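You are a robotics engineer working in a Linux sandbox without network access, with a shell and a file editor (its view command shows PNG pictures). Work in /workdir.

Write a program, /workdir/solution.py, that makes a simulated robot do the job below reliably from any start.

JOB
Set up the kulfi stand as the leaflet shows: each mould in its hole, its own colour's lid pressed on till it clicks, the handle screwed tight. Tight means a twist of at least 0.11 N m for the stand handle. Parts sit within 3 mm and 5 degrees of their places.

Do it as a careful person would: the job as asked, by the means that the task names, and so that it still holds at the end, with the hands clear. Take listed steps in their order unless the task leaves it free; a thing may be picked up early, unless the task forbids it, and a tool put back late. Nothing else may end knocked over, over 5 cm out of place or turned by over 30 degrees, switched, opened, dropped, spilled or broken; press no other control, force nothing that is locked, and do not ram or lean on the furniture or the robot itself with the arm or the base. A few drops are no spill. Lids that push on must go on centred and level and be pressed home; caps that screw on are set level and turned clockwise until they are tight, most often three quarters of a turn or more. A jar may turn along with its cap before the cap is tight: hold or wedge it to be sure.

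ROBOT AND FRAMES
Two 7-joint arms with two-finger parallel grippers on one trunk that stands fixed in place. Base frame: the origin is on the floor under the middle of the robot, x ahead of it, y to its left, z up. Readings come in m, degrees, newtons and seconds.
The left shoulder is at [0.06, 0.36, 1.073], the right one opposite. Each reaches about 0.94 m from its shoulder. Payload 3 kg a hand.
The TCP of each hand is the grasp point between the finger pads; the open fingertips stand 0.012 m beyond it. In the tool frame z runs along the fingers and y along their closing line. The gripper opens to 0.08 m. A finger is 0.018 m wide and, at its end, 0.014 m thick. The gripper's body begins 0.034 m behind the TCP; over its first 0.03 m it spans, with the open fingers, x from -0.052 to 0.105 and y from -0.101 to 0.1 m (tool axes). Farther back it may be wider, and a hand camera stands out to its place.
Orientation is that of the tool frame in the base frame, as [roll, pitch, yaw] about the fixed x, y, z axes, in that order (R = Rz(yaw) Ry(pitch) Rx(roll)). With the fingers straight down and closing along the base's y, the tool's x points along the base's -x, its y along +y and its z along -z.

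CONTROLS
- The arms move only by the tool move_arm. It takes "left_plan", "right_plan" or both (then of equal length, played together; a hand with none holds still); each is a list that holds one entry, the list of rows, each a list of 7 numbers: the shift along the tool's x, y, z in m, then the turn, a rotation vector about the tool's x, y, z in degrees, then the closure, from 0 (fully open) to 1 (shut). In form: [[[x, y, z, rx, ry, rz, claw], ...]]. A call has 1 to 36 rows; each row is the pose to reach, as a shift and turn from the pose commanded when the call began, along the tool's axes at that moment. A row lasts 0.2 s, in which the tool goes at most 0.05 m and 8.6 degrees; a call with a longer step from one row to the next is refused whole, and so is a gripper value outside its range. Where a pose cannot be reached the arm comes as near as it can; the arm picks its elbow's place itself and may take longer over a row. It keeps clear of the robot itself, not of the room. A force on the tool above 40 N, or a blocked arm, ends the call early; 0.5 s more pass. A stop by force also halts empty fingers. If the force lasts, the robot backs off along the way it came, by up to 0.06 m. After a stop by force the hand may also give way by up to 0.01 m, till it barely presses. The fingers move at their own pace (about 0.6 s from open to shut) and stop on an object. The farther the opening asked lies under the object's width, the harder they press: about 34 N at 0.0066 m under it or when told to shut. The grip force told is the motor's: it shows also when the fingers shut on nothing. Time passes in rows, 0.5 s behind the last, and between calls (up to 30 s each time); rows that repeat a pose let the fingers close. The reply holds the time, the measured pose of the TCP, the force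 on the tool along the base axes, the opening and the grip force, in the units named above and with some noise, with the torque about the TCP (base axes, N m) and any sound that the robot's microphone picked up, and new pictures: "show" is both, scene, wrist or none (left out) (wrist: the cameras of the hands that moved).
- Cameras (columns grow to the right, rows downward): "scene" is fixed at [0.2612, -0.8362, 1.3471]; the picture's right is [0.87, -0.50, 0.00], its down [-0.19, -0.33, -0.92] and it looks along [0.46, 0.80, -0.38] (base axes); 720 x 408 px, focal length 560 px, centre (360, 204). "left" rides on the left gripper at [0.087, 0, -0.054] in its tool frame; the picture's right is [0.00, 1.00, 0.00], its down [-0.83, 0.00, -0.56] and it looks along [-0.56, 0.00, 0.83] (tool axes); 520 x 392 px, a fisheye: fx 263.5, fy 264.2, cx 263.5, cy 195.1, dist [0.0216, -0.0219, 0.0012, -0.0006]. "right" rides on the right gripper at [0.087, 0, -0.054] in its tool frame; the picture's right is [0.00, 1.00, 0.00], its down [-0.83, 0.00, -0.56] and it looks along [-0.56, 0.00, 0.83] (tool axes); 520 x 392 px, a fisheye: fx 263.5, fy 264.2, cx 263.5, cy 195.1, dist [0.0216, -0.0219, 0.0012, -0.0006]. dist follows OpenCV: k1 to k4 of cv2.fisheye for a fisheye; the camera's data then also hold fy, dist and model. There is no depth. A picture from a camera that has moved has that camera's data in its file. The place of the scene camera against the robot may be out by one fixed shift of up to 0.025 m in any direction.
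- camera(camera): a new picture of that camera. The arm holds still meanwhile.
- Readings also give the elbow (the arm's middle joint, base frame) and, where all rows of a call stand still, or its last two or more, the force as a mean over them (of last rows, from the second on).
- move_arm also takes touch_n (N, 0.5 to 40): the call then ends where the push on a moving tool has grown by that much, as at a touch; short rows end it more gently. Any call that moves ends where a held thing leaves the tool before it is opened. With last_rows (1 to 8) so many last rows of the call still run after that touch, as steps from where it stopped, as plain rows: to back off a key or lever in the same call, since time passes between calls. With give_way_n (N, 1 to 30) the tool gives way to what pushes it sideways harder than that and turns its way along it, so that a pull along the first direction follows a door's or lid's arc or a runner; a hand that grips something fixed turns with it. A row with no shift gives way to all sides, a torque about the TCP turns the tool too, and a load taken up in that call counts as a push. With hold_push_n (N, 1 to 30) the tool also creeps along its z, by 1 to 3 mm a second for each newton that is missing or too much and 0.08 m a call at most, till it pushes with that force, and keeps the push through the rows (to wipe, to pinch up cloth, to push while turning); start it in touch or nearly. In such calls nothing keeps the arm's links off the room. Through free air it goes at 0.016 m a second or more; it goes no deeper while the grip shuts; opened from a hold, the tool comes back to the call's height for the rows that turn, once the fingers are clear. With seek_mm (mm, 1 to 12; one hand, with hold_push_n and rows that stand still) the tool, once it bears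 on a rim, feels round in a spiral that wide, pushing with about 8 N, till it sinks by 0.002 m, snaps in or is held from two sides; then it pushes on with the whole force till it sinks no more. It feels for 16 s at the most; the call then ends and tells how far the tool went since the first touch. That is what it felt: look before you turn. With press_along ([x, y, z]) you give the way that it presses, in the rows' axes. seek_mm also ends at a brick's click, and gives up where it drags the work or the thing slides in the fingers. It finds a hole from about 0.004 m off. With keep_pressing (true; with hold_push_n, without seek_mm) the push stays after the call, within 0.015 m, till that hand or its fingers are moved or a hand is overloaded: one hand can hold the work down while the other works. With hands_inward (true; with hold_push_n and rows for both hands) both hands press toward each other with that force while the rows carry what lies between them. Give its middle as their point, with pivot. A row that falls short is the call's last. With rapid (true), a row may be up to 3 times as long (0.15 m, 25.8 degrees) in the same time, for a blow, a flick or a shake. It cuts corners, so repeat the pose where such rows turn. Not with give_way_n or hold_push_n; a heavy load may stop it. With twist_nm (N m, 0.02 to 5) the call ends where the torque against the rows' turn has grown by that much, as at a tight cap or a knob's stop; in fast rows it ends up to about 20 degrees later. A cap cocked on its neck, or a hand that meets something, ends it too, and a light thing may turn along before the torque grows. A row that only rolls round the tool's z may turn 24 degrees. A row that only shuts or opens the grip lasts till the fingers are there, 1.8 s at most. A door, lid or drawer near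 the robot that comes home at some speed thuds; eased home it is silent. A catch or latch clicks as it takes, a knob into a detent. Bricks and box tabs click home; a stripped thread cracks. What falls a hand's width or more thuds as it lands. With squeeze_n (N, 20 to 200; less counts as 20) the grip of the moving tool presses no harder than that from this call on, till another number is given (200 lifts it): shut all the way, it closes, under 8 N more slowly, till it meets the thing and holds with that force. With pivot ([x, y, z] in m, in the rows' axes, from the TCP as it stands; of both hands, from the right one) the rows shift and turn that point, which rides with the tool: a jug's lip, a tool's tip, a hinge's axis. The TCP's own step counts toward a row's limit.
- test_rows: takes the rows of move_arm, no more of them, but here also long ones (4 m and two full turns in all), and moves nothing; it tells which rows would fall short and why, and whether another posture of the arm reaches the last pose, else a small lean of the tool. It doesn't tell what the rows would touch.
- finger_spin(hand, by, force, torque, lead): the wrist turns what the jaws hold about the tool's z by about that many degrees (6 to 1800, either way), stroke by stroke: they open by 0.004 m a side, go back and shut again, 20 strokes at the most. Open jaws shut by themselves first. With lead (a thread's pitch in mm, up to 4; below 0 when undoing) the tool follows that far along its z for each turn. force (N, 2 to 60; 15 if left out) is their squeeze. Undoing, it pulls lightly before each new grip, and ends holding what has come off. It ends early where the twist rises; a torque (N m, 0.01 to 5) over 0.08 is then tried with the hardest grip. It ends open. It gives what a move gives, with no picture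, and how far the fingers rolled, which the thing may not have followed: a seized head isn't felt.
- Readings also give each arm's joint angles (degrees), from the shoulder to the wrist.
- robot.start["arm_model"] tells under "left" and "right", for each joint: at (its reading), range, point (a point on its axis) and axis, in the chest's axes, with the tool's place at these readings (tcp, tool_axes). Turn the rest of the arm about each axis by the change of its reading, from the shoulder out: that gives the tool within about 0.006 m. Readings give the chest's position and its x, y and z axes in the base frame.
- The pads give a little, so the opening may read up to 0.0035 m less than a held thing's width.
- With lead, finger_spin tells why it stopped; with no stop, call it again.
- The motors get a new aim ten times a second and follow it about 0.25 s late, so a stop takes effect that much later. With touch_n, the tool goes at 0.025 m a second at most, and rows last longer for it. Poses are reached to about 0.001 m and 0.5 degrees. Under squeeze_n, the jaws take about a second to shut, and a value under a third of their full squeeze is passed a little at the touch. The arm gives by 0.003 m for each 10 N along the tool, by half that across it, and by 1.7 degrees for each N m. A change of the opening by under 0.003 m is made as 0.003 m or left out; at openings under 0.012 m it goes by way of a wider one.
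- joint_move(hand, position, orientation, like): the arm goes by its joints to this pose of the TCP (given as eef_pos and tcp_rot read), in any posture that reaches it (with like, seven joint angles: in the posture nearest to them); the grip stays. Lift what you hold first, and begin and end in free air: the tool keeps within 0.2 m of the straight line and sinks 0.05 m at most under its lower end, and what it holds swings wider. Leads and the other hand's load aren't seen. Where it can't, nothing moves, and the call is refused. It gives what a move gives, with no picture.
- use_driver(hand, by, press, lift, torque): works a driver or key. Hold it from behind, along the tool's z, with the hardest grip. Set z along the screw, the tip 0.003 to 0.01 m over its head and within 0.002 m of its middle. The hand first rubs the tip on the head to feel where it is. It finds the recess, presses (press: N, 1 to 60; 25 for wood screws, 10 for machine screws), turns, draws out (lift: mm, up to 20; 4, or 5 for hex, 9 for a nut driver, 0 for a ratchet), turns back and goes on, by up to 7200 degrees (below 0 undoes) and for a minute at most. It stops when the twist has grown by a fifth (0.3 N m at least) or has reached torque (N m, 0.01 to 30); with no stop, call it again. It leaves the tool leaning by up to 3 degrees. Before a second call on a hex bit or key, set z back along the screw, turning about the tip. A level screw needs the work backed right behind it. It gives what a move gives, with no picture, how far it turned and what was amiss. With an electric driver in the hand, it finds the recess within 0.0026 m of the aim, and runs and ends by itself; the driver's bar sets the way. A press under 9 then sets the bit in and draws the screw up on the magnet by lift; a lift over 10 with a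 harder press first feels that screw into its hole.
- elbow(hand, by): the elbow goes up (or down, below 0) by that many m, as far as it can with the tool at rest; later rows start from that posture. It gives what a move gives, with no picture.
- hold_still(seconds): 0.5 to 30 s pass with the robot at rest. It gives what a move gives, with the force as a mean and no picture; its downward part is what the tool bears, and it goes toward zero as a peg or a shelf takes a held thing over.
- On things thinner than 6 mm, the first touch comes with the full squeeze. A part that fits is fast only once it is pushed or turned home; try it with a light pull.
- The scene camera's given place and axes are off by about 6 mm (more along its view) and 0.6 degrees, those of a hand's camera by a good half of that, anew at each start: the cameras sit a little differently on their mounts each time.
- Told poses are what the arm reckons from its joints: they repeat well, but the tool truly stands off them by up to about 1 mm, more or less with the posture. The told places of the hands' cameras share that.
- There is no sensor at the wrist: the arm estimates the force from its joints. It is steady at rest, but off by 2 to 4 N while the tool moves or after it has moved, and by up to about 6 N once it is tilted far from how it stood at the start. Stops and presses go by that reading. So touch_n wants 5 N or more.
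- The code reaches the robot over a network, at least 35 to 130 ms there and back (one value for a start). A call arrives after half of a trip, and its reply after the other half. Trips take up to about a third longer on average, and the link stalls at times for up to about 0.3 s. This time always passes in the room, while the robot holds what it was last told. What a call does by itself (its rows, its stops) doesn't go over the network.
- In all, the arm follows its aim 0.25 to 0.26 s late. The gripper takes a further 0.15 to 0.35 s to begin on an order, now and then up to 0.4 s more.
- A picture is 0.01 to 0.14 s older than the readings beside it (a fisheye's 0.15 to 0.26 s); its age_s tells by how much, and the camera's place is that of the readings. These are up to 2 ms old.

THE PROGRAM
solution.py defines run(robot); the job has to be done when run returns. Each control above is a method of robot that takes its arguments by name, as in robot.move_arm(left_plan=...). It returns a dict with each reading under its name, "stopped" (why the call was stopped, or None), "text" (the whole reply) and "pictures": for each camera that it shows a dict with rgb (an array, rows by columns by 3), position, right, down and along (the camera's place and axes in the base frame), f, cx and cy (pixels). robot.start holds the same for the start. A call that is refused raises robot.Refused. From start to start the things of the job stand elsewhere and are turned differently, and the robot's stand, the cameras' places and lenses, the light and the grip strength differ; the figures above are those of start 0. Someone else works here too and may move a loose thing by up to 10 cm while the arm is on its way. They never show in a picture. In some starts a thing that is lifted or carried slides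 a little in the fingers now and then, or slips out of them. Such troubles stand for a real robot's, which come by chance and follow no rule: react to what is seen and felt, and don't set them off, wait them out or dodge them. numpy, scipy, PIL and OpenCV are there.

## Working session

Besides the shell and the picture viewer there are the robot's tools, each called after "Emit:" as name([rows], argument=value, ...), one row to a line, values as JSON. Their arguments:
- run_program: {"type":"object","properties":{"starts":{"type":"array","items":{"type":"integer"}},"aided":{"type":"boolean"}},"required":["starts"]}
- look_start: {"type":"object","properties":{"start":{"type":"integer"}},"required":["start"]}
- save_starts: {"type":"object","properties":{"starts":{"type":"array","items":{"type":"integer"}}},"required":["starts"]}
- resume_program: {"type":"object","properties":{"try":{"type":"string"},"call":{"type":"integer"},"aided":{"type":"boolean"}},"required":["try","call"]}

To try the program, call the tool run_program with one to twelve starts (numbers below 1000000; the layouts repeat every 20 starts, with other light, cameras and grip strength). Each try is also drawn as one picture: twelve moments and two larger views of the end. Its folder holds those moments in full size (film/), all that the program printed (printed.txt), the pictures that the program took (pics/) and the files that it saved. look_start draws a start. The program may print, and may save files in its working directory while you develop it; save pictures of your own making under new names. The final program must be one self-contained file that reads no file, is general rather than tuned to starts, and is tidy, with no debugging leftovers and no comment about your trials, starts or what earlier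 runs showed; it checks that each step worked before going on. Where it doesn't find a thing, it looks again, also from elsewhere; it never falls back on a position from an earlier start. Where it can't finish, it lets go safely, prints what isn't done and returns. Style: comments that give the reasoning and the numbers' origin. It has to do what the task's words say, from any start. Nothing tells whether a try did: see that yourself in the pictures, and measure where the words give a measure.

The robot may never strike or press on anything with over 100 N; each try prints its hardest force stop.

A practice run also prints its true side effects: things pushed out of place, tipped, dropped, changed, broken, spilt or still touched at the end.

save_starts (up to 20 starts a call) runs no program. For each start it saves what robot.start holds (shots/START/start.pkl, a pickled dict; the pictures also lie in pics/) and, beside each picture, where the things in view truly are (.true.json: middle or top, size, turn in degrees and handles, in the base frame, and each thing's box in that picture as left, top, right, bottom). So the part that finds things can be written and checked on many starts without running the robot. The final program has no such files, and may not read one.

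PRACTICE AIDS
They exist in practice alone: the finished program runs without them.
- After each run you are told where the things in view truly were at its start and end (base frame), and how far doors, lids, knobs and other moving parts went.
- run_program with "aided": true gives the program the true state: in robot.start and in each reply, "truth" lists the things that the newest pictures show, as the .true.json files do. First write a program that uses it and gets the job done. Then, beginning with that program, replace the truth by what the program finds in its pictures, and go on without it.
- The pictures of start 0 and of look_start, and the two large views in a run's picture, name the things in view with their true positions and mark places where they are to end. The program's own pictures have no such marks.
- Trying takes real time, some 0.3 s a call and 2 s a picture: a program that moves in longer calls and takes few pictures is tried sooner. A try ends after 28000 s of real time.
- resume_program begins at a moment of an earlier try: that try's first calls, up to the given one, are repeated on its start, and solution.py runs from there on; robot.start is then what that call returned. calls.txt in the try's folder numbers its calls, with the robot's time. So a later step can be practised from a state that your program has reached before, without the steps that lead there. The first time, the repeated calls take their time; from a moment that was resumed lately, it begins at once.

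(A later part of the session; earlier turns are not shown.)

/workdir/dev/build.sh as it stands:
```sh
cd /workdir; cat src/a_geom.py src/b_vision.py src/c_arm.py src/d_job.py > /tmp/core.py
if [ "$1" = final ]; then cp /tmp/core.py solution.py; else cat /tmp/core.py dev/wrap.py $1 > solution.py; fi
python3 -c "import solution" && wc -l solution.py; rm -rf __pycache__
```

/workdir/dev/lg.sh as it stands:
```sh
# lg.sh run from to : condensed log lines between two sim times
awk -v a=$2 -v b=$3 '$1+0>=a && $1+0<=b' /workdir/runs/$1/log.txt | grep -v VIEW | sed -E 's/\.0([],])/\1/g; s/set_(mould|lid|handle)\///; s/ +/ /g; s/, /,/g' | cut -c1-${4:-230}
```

Emit:
run_program(starts=[1294,1315,1147,1168], aided=true)

```text
start 1294: the program ran to its end; ended at 224 s after 95 calls; force stops 0; side effects: none; picture: runs/028_start1294/film.png
truly, at the start (base frame, m): kulfi stand middle [0.645, 0.08, 0.907], turned -90.0 degrees; green kulfi mould middle [0.674, 0.399, 0.882], turned -90.0 degrees; orange kulfi mould middle [0.671, 0.319, 0.882], turned -90.0 degrees; pink kulfi mould middle [0.668, 0.24, 0.882], turned -90.0 degrees; green kulfi mould middle [0.68, -0.158, 0.882], turned -86.0 degrees; orange kulfi mould middle [0.682, -0.238, 0.882], turned -86.0 degrees; pink kulfi mould middle [0.678, -0.078, 0.882], turned -86.0 degrees; green mould lid middle [0.563, 0.244, 0.873], turned 178.0 degrees; orange mould lid middle [0.57, 0.404, 0.873], turned 178.0 degrees; pink mould lid middle [0.567, 0.324, 0.873], turned 178.0 degrees; green mould lid middle [0.575, -0.16, 0.873], turned -179.0 degrees; orange mould lid middle [0.577, -0.24, 0.873], turned -179.0 degrees; pink mould lid middle [0.573, -0.08, 0.873], turned -179.0 degrees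; stand handle middle [0.665, -0.344, 0.902], turned 173.0 degrees; blue tray middle [0.629, 0.321, 0.866], turned -92.0 degrees; grey tray middle [0.637, -0.159, 0.866], turned -89.0 degrees
truly, at the end (base frame, m): kulfi stand middle [0.643, 0.079, 0.907], turned -90.0 degrees; green kulfi mould middle [0.642, 0.019, 0.916], turned 140.0 degrees; orange kulfi mould middle [0.671, 0.316, 0.882], turned -90.0 degrees; pink kulfi mould middle [0.59, 0.049, 0.916], turned 116.0 degrees; green kulfi mould middle [0.683, -0.149, 0.882], turned -86.0 degrees; orange kulfi mould middle [0.695, 0.05, 0.916], turned 58.0 degrees; pink kulfi mould middle [0.695, 0.109, 0.916], turned 116.0 degrees; green mould lid middle [0.563, 0.242, 0.873], turned 177.0 degrees; orange mould lid middle [0.57, 0.401, 0.873], turned 177.0 degrees; pink mould lid middle [0.567, 0.322, 0.873], turned 177.0 degrees; green mould lid middle [0.578, -0.152, 0.873], turned -178.0 degrees; orange mould lid middle [0.58, -0.232, 0.873], turned -179.0 degrees; pink mould lid middle [0.576, -0.072, 0.873], turned -179.0 degrees; stand handle middle [0.665, -0.344, 0.902], turned 173.0 degrees; blue tray middle [0.628, 0.318, 0.866], turned -93.0 degrees; kitchen scale tare button middle [0.564, 0.525, 0.879], slid to -0.0 (shut 0.0, open 0.002)
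truly, parts that move: kitchen scale tare button slides from 0 (shut) to 2 (open) mm: -0 at the start, -0 to -0 on the way, -0 at the end
224 Not done: rest.

start 1315: the program ran to its end; ended at 221 s after 91 calls; force stops 0; side effects: none; picture: runs/028_start1315/film.png
truly, at the start (base frame, m): kulfi stand middle [0.63, -0.02, 0.907], turned -87.0 degrees; green kulfi mould middle [0.67, 0.295, 0.882], turned -88.0 degrees; orange kulfi mould middle [0.669, 0.215, 0.882], turned -88.0 degrees; pink kulfi mould middle [0.668, 0.135, 0.882], turned -88.0 degrees; green kulfi mould middle [0.68, -0.281, 0.882], turned -87.0 degrees; orange kulfi mould middle [0.681, -0.36, 0.882], turned -87.0 degrees; pink kulfi mould middle [0.68, -0.201, 0.882], turned -87.0 degrees; green mould lid middle [0.563, 0.137, 0.873], turned 179.0 degrees; orange mould lid middle [0.566, 0.297, 0.873], turned 179.0 degrees; pink mould lid middle [0.564, 0.217, 0.873], turned 179.0 degrees; green mould lid middle [0.576, -0.281, 0.873], turned -180.0 degrees; orange mould lid middle [0.576, -0.361, 0.873], turned -180.0 degrees; pink mould lid middle [0.575, -0.201, 0.873], turned -180.0 degrees; stand handle middle [0.673, -0.481, 0.902], turned -173.0 degrees; blue tray middle [0.626, 0.216, 0.866], turned -91.0 degrees; kitchen scale tare button middle [0.564, 0.425, 0.879], slid to -0.0 (shut 0.0, open 0.002)
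truly, at the end (base frame, m): kulfi stand middle [0.627, -0.021, 0.907], turned -88.0 degrees; green kulfi mould middle [0.628, -0.081, 0.916], turned 130.0 degrees; orange kulfi mould middle [0.679, -0.05, 0.916], turned 160.0 degrees; pink kulfi mould middle [0.575, -0.053, 0.916], turned 82.0 degrees; green kulfi mould middle [0.68, -0.281, 0.882], turned -87.0 degrees; orange kulfi mould middle [0.681, -0.361, 0.882], turned -87.0 degrees; pink kulfi mould middle [0.677, 0.01, 0.916], turned 104.0 degrees; green mould lid middle [0.562, 0.133, 0.873], turned 178.0 degrees; orange mould lid middle [0.566, 0.293, 0.873], turned 178.0 degrees; pink mould lid middle [0.564, 0.213, 0.873], turned 178.0 degrees; green mould lid middle [0.576, -0.281, 0.873], turned -180.0 degrees; orange mould lid middle [0.576, -0.361, 0.873], turned -180.0 degrees; pink mould lid middle [0.575, -0.201, 0.873], turned -180.0 degrees; stand handle middle [0.673, -0.481, 0.902], turned -173.0 degrees; kitchen scale tare button middle [0.564, 0.425, 0.879], slid to -0.0 (shut 0.0, open 0.002); blue tray middle [0.626, 0.211, 0.866], turned -92.0 degrees
truly, parts that move: kitchen scale tare button slides from 0 (shut) to 2 (open) mm: -0 at the start, -0 to -0 on the way, -0 at the end
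221 Not done: rest.

start 1147: the program ran to its end; ended at 222 s after 94 calls; force stops 0; side effects: none; picture: runs/028_start1147/film.png
truly, at the start (base frame, m): kulfi stand middle [0.745, 0.03, 0.907], turned -90.0 degrees; green kulfi mould middle [0.768, 0.354, 0.882], turned -85.0 degrees; orange kulfi mould middle [0.772, 0.274, 0.882], turned -85.0 degrees; pink kulfi mould middle [0.776, 0.194, 0.882], turned -85.0 degrees; green kulfi mould middle [0.77, -0.207, 0.882], turned -88.0 degrees; orange kulfi mould middle [0.769, -0.287, 0.882], turned -88.0 degrees; pink kulfi mould middle [0.771, -0.127, 0.882], turned -88.0 degrees; green mould lid middle [0.672, 0.188, 0.873], turned -177.0 degrees; orange mould lid middle [0.664, 0.348, 0.873], turned -177.0 degrees; pink mould lid middle [0.668, 0.268, 0.873], turned -177.0 degrees; green mould lid middle [0.665, -0.205, 0.873], turned 179.0 degrees; orange mould lid middle [0.664, -0.285, 0.873], turned 179.0 degrees; pink mould lid middle [0.666, -0.125, 0.873], turned 179.0 degrees; stand handle middle [0.719, -0.377, 0.902], turned 179.0 degrees; grey tray middle [0.727, -0.206, 0.866], turned -91.0 degrees; blue tray middle [0.73, 0.271, 0.866], turned -87.0 degrees
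truly, at the end (base frame, m): kulfi stand middle [0.743, 0.03, 0.907], turned -90.0 degrees; green kulfi mould middle [0.742, -0.03, 0.916], turned 130.0 degrees; orange kulfi mould middle [0.772, 0.274, 0.882], turned -85.0 degrees; pink kulfi mould middle [0.69, 0.0, 0.916], turned 115.0 degrees; green kulfi mould middle [0.768, -0.203, 0.882], turned -88.0 degrees; orange kulfi mould middle [0.795, 0.001, 0.916], turned 59.0 degrees; pink kulfi mould middle [0.794, 0.061, 0.916], turned 83.0 degrees; green mould lid middle [0.672, 0.188, 0.873], turned -177.0 degrees; orange mould lid middle [0.664, 0.348, 0.873], turned -177.0 degrees; pink mould lid middle [0.668, 0.268, 0.873], turned -177.0 degrees; green mould lid middle [0.663, -0.2, 0.873], turned 180.0 degrees; orange mould lid middle [0.663, -0.28, 0.873], turned 180.0 degrees; pink mould lid middle [0.664, -0.12, 0.873], turned 180.0 degrees; stand handle middle [0.719, -0.377, 0.902], turned 179.0 degrees; blue tray middle [0.73, 0.271, 0.866], turned -87.0 degrees; kitchen scale tare button middle [0.664, 0.475, 0.879], slid to -0.0 (shut 0.0, open 0.002)
truly, parts that move: kitchen scale tare button slides from 0 (shut) to 2 (open) mm: -0 at the start, -0 to -0 on the way, -0 at the end
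222 Not done: rest.

start 1168: the program ran to its end; ended at 276 s after 117 calls; force stops 0; side effects: none; picture: runs/028_start1168/film.png
truly, at the start (base frame, m): kulfi stand middle [0.695, 0.03, 0.907], turned -90.0 degrees; green kulfi mould middle [0.718, 0.353, 0.882], turned -88.0 degrees; orange kulfi mould middle [0.718, 0.273, 0.882], turned -88.0 degrees; pink kulfi mould middle [0.718, 0.193, 0.882], turned -88.0 degrees; green kulfi mould middle [0.722, -0.205, 0.882], turned -88.0 degrees; orange kulfi mould middle [0.721, -0.285, 0.882], turned -88.0 degrees; pink kulfi mould middle [0.722, -0.125, 0.882], turned -88.0 degrees; green mould lid middle [0.614, 0.193, 0.873], turned 180.0 degrees; orange mould lid middle [0.614, 0.353, 0.873], turned 180.0 degrees; pink mould lid middle [0.614, 0.273, 0.873], turned 180.0 degrees; green mould lid middle [0.617, -0.203, 0.873], turned 179.0 degrees; orange mould lid middle [0.616, -0.283, 0.873], turned 179.0 degrees; pink mould lid middle [0.618, -0.123, 0.873], turned 179.0 degrees; stand handle middle [0.717, -0.414, 0.902], turned -149.0 degrees; grey tray middle [0.679, -0.204, 0.866], turned -91.0 degrees; blue tray middle [0.676, 0.273, 0.866], turned -90.0 degrees
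truly, at the end (base frame, m): kulfi stand middle [0.693, 0.029, 0.907], turned -91.0 degrees; green kulfi mould middle [0.691, -0.031, 0.916], turned 135.0 degrees; orange kulfi mould middle [0.744, -0.001, 0.916], turned 154.0 degrees; pink kulfi mould middle [0.64, 0.0, 0.916], turned 117.0 degrees; green kulfi mould middle [0.72, -0.199, 0.882], turned -87.0 degrees; orange kulfi mould middle [0.72, -0.279, 0.882], turned -87.0 degrees; pink kulfi mould middle [0.744, 0.059, 0.916], turned 80.0 degrees; green mould lid middle [0.613, 0.191, 0.873], turned 179.0 degrees; orange mould lid middle [0.615, 0.351, 0.873], turned 179.0 degrees; pink mould lid middle [0.614, 0.271, 0.873], turned 179.0 degrees; green mould lid middle [0.616, -0.196, 0.873], turned -180.0 degrees; orange mould lid middle [0.616, -0.277, 0.873], turned 180.0 degrees; pink mould lid middle [0.616, -0.116, 0.873], turned -180.0 degrees; stand handle middle [0.717, -0.414, 0.902], turned -149.0 degrees; blue tray middle [0.676, 0.27, 0.866], turned -91.0 degrees; grey tray middle [0.678, -0.196, 0.866], turned -90.0 degrees
truly, parts that move: kitchen scale tare button slides from 0 (shut) to 2 (open) mm: -0 at the start, -0 to -0 on the way, -0 at the end
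50 Setback: the right hand missed the pink mould.
276 Not done: rest.
```

```bash
cd /workdir && for s in 1294 1315 1147 1168; do echo == $s; sh dev/lg.sh 028_start$s 0 1000 400 | grep -E "PICK|/pick [0-9]|PRINT|HELD mould" | awk '/PICK/{p=($0~/pink/)} p' | sed 's/ q \[[^]]*\]//; s/_work\///; s/ miss.*//' | cut -c1-200 | head -32; done
```

```text
== 1294
 32.4 #13 PICK right mould pink merit 6.2 [-22,-0,14] [722.3,-77.4,888.5] [0.99,0.02,0.16] err [0.9,-0.3,-0.4] tilt 81.0/81
 38.1 #14 PICK right mould pink merit 5.8 [-22,-0,14] [720.8,-76.9,888.6] [0.99,0.02,0.15] err [-0.6,0.2,-0.2] tilt 81.1/81
 39.7 #15 r pick 1 [682.9,-95.4,939.5] [166,0.2,158.6] w 0.0731 F [-2.3,0.7,-1.7] T -0.03
 42.5 #16 r pick 11 {'touch_n': 10} [688.1,-84,890.2] [166,0.2,158.6] w 0.0731 F [-2.2,-1.5,-0.3] T 0.08
 44.5 #17 r pick 2 {'squeeze_n': 24} [687.1,-84.1,890.7] [166.2,0.2,158.1] w 0.0421 F [-3.5,-0.7,0.9] T -0.17
 45.7 #18 r pick 2 [687.7,-84.5,890.5] [166.2,0.2,158.1] w 0.052 F [-2.5,0.7,-0.6] T -0.01
 46.7 #19 r pick 2 {'touch_n': 10} [681.4,-82,889.2] [166.2,0.3,158.2] w 0.0525 F [-3.2,-3.4,-2.1] T -0.04
 48.5 #20 r pick 2 [681,-80.7,889.7] [166.2,0.3,158.3] w 0.0351 F [-3.7,-1.1,1.7] T 0.1
 49.5 #21 r pick 2 [678,-87.5,917.8] [166.2,0.3,158.3] w 0.0351 F [-2.1,0.9,-0.7] T -0.03
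 59.6 #24 HELD mould q 0.86 change [3.7,-2,-11.2] [-0.8,-6.7,5.4] | fit err [-0.6,-0.5,0.6] tilt 29.8/31 | prior err [1.6,5.6,-2.1] tilt 36.1/31 
 73.9 #30 HELD mould q 0.97 change [-0.3,-0.8,0.2] [-0.8,-0.9,0.1] | fit err [1.2,-1.6,-0.1] tilt 1.4/2 | prior err [0.3,-1.1,0] tilt 0.3/2 
 179.3 #76 PICK left mould pink merit 2.9 [10,-0,-14] [711.7,236.2,888.5] [0.99,-0.04,0.16] err [0.2,-2.1,-0.4] tilt 81.0/81
 182.2 #77 PICK left mould pink merit 3.0 [10,-0,-14] [712.6,235.1,888.6] [0.99,-0.04,0.16] err [1.2,-2.9,-0.3] tilt 81.0/81
 183.8 #78 l pick 1 [677.4,252.7,939.3] [-166.4,0,-169.8] w 0.066 F [-2.3,0.4,-2.2] T 0.11
 186.5 #79 l pick 11 {'touch_n': 10} [680.5,241.5,890.4] [-166.1,0.4,-169.8] w 0.066 F [-1.1,1.3,-0.1] T 0.15
 188.7 #80 l pick 2 {'squeeze_n': 24} [680,240.9,890.5] [-166.2,0.3,-169.8] w 0.0346 F [-0.3,0.5,-1.9] T 0.13
 189.7 #81 l pick 2 [679.3,247.5,919.7] [-166.2,0.4,-169.8] w 0.0341 F [-0.8,-1.4,-0.8] T -0.02
 199.6 #84 HELD mould q 0.87 change [0.8,0.1,-1.5] [-0.1,-21.8,0.5] | fit err [0.4,-0.7,0] tilt 13.5/13 | prior err [-0,13.2,6.6] tilt 35.9/13 
 213.8 #90 HELD mould q 0.90 change [-2.8,-0.3,1.6] [0,1.8,-0] | fit err [1.3,0.1,-1.4] tilt 2.0/1 | prior err [-0.4,0.1,-0.3] tilt 0.1/1 
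 223.7 #95 PRINT Not done: rest.
== 1315
 31.0 #13 PICK right mould pink merit 12.0 [-15,0,0] [720.5,-200.5,888.5] [0.99,0.01,0.16] err [-2.9,0.2,-0.4] tilt 81.0/81
 37.0 #14 PICK right mould pink merit 12.0 [-14,0,0] [721.9,-199.6,888.6] [0.99,0.01,0.15] err [-1.6,0.8,-0.1] tilt 81.1/81
 38.5 #15 r pick 1 [690.3,-202.9,938.9] [-179.9,0,165.5] w 0.066 F [-0.5,0.3,1.3] T -0.12
 41.3 #16 r pick 11 {'touch_n': 10} [689.7,-202.8,888.6] [-179.9,0,166] w 0.066 F [-0.4,1.3,2.3] T 0.06
 43.9 #17 r pick 2 {'squeeze_n': 24} [690.2,-203.1,888.8] [-179.9,0,166] w 0.0338 F [-0.1,1.2,1.6] T -0.11
 45.0 #18 r pick 3 [689.9,-203.4,918.1] [-179.9,0,166] w 0.035 F [0.7,-1.3,-0.6] T -0.26
 55.0 #21 HELD mould q 0.96 change [-2,2.6,-4.4] [0.7,-7.7,-4.7] | fit err [-0.4,-1.5,0.3] tilt 28.6/28 | prior err [-1.4,-4.9,-1.1] tilt 35.9/28 
 69.6 #27 HELD mould q 0.92 change [-1.1,-0.9,0.7] [0.2,0.8,-0] | fit err [0.1,-1.8,-0.6] tilt 1.0/0 | prior err [0.1,-0.6,-0.1] tilt 0.2/0 
 175.7 #72 PICK left mould pink merit 7.8 [22,-0,-14] [710.8,133.5,888.5] [0.99,-0.01,0.16] err [-0.6,-1,-0.4] tilt 81.0/81
 178.5 #73 PICK left mould pink merit 7.3 [22,-0,-14] [710.6,132.6,888.6] [0.99,-0.01,0.16] err [-0.8,-1.8,-0.3] tilt 81.1/81
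 180.0 #74 l pick 1 [672,150.8,938.7] [-166.2,0.2,-157.8] w 0.0747 F [0.1,0.3,1.4] T 0.11
 182.6 #75 l pick 10 {'touch_n': 10} [677.6,139.8,891] [-166.2,0.2,-157.8] w 0.0718 F [1.6,0.5,2.3] T 0.07
 185.1 #76 l pick 2 {'squeeze_n': 24} [676.7,139.6,890.8] [-166.2,0.2,-157.9] w 0.0343 F [3.2,-1.1,0.5] T -0.04
 186.1 #77 l pick 2 [674.2,146.4,919.5] [-166.2,0.2,-157.9] w 0.0343 F [2.1,-0.2,1.4] T -0.02
 196.4 #80 HELD mould q 0.78 change [-0.1,0.7,-6.1] [0.2,-5.3,-1] | fit err [-0.3,0,0.1] tilt 30.8/32 | prior err [-0.2,-0.8,-2.1] tilt 36.0/32 
 211.4 #86 HELD mould q 0.94 change [0.2,0.2,0.9] [1,-1.5,-0.2] | fit err [0.9,0.4,-0.9] tilt 2.0/2 | prior err [-0.2,0.8,0] tilt 0.2/2 
 221.3 #91 PRINT Not done: rest.
== 1147
 32.4 #13 PICK right mould pink merit 4.6 [-23,-0,14] [815.6,-126.1,888.5] [0.99,-0,0.16] err [1.2,1,-0.3] tilt 81.0/81
 38.2 #14 PICK right mould pink merit 4.8 [-23,-0,14] [814.8,-126.7,888.6] [0.99,-0,0.15] err [0.3,0.6,-0.2] tilt 81.1/81
 39.7 #15 r pick 1 [776.3,-144.8,939.2] [166.3,0.4,157.1] w 0.073 F [-1.8,1.6,-0.7] T -0.01
 42.5 #16 r pick 11 {'touch_n': 10} [782.1,-132.5,891.3] [166.3,0.4,157.1] w 0.073 F [-1.4,0.1,0] T 0.02
 44.4 #17 r pick 2 {'squeeze_n': 24} [781.8,-132.5,891.2] [166.1,0.1,156.7] w 0.0418 F [-0.2,-0.4,-1.2] T 0.1
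 45.8 #18 r pick 2 [781.8,-132.5,891.1] [166.1,0.1,156.7] w 0.0518 F [-0.3,-0.1,-1.3] T 0.11
 46.8 #19 r pick 2 {'touch_n': 10} [775.7,-130.6,890.1] [166.2,0.1,156.7] w 0.052 F [0,-2.3,-0.5] T 0.18
 48.5 #20 r pick 2 [775.4,-129.7,890.9] [166.2,0.4,157] w 0.0348 F [-0.9,0.3,3] T 0.14
 49.7 #21 r pick 3 [771.8,-136.4,918] [166.2,0.2,157] w 0.0348 F [-0.5,-0.2,-0.6] T 0.03
 59.8 #24 HELD mould q 0.95 change [3.1,-0.1,-2] [-0.1,-0.4,0.5] | fit err [0.2,-0.8,0.3] tilt 35.3/35 | prior err [0.5,2.5,1.3] tilt 35.7/35 
 73.3 #30 HELD mould q 0.94 change [-1.7,-0,1.3] [0.2,0.9,-0] | fit err [1.4,-0.3,-1.4] tilt 1.1/1 | prior err [0.4,0.3,-0.3] tilt 0.3/1 
 176.2 #75 PICK left mould pink merit 8.3 [27,0,0] [819.8,194.5,888.5] [0.99,0.04,0.16] err [0.4,-1.3,-0.4] tilt 81.0/81
 179.1 #76 PICK left mould pink merit 8.1 [27,0,0] [819.6,194.8,888.6] [0.99,0.04,0.15] err [0.2,-0.8,-0.2] tilt 81.2/81
 180.7 #77 l pick 1 [786.4,198.4,938.9] [179.9,0.3,-152.6] w 0.073 F [0.2,1.1,-0.6] T 0.05
 183.4 #78 l pick 11 {'touch_n': 10} [787.2,199.2,888.3] [180,-0.1,-153] w 0.073 F [0.9,0.1,-0.4] T 0.01
 185.8 #79 l pick 2 {'squeeze_n': 24} [787.2,198.9,888.5] [180,-0.1,-153] w 0.0344 F [0.8,-0.4,-0.4] T -0.06
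 187.0 #80 l pick 3 [787.1,198.6,918.8] [180,0,-153] w 0.0344 F [1.4,-0.5,-1.2] T -0.1
 198.2 #83 HELD mould q 0.89 change [1.1,0.4,-1.3] [-0,-0.2,0.3] | fit err [0.4,0.3,-0.1] tilt 35.8/35 | prior err [-0.2,-1.3,-0.2] tilt 36.0/35 
 212.2 #89 HELD mould q 0.76 change [-2.2,-0.1,2] [0.6,0,-0.1] | fit err [3.1,-0,-0.8] tilt 0.8/1 | prior err [0.6,0.1,0.8] tilt 0.2/1 
 221.9 #94 PRINT Not done: rest.
== 1168
 31.6 #13 PICK right mould pink merit 4.5 [-23,-0,14] [767.7,-124.2,888.5] [0.99,-0.01,0.16] err [2.3,1.1,-0.3] tilt 81.0/81
 37.4 #14 PICK right mould pink merit 4.8 [-24,-0,14] [766.6,-124.9,888.6] [0.99,-0.02,0.15] err [1.2,0.9,-0.2] tilt 81.1/81
 39.0 #15 r pick 1 [728.1,-141.9,938.8] [166.2,0.3,156.1] w 0.0728 F [-1.4,-2,0.5] T -0.02
 41.6 #16 r pick 10 {'touch_n': 10} [733,-130.6,890.4] [166.2,0.3,156.1] w 0.0728 F [0.2,-2.5,1.6] T 0.03
 44.2 #17 r pick 2 {'squeeze_n': 24} [733.5,-131.1,891.1] [166.2,0.4,156.2] w 0.0387 F [0.3,-2.7,1.7] T 0.02
 45.6 #18 r pick 2 [733.5,-130.7,891.5] [166.3,0.4,156.2] w 0.0515 F [-0.6,-1.7,3.4] T -0.04
 46.6 #19 r pick 2 {'touch_n': 10} [727.3,-129.4,889] [166.3,0.4,156.3] w 0.0518 F [2.5,-5.1,1.6] T 0.1
 48.6 #20 r pick 2 [727.4,-128.5,890.4] [166.2,0.5,156.2] w 0.0381 F [0.1,-4.2,3.1] T 0.13
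 50.1 #21 r pick 2 [726.8,-128.1,889.1] [166.2,0.5,156.2] w 0.0601 F [-0.7,-3,-0.6] T 0.18
 50.1 #21 PRINT Setback: the right hand
 78.1 #33 PICK right mould pink merit 4.7 [-35,-0,14] [758.8,-134.5,888.5] [0.88,-0.45,0.16] err [1.1,0.1,-0.3] tilt 81.1/81
 88.2 #36 PICK right mould pink merit 6.9 [-35,-0,14] [757.4,-133.9,890.1] [0.89,-0.44,0.14] err [-0.6,0.5,2.1] tilt 82.2/81
 89.9 #37 r pick 1 [719.8,-132.8,941.2] [166.3,0.1,145.4] w 0.0632 F [-0.5,-2.2,-0.6] T 0.03
 92.7 #38 r pick 11 {'touch_n': 10} [727.6,-123.1,892] [166.3,0.1,145.4] w 0.0632 F [-0.6,-1.2,1] T -0.11
 95.1 #39 r pick 2 {'squeeze_n': 24} [727.5,-123.2,892] [166.2,0.1,145.4] w 0.0341 F [-0.2,-1,-0.7] T -0.13
 96.3 #40 r pick 3 [723.3,-128.7,921.2] [166.2,0.1,145.4] w 0.0341 F [-0.4,-1.2,-0.8] T -0.09
 106.8 #43 HELD mould q 0.87 change [-1.7,2.4,2.6] [0.8,1.5,-6] | fit err [-0.2,0.6,0.3] tilt 38.1/37 | prior err [-2.4,-1.6,0.1] tilt 36.1/37 
 120.7 #49 HELD mould q 0.89 change [-3.3,0.7,2.9] [0.3,2.2,-0.1] | fit err [1.9,-0.3,-1.1] tilt 2.2/1 | prior err [-0.1,0.1,1.1] tilt 0.1/1 
 226.6 #95 PICK left mould pink merit 2.9 [-2,-0,-14] [762.1,192.8,888.5] [0.99,-0,0.16] err [0.6,-0.1,-0.4] tilt 81.0/81
 229.5 #96 PICK left mould pink merit 3.0 [-2,-0,-14] [761.4,192.3,888.6] [0.99,-0.01,0.16] err [-0.1,-0.5,-0.3] tilt 81.1/81
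 231.2 #97 l pick 1 [729.8,206.2,938.7] [-166.2,0.3,177.6] w 0.0561 F [0.5,-0.9,0.7] T 0.16
 233.8 #98 l pick 10 {'touch_n': 10} [729.9,194.4,890.1] [-166.2,0.3,177.6] w 0.0561 F [-0.3,-1.3,-0.7] T 0.18
 235.8 #99 l pick 2 {'squeeze_n': 24} [729.7,194.9,890.4] [-166.1,0.3,177.6] w 0.0344 F [-1.5,-0.5,0.8] T 0.3
 237.0 #100 l pick 3 [730,202.1,918.8] [-166.1,0.3,177.6] w 0.0344 F [-1,0.1,1.2] T 0.16
 247.2 #103 HELD mould q 0.89 change [3,1.2,-2.9] [0.2,-0.7,-1.1] | fit err [0.4,1.8,0.1] tilt 35.1/35 | prior err [0,-1.9,0.5] tilt 35.8/35 
 266.1 #112 HELD mould q 0.92 change [-1.1,0.3,-0.6] [0.2,1.9,-0] | fit err [2.6,1.1,-0.5] tilt 1.9/1 | prior err [3,1.1,-1.3] tilt 0.2/1 
 276.0 #117 PRINT Not done: rest.
```

```bash
cd /workdir && sh dev/build.sh final && cmp solution.py /tmp/final_v7.py && cmp solution.py runs/027_start1252/solution.py && echo identical; ls runs | grep -E "start(1504|1525|1546|1567|1588|1609|1630|1651|1672|1694|1716|1738)$"
```

```text
1430 solution.py
identical
```

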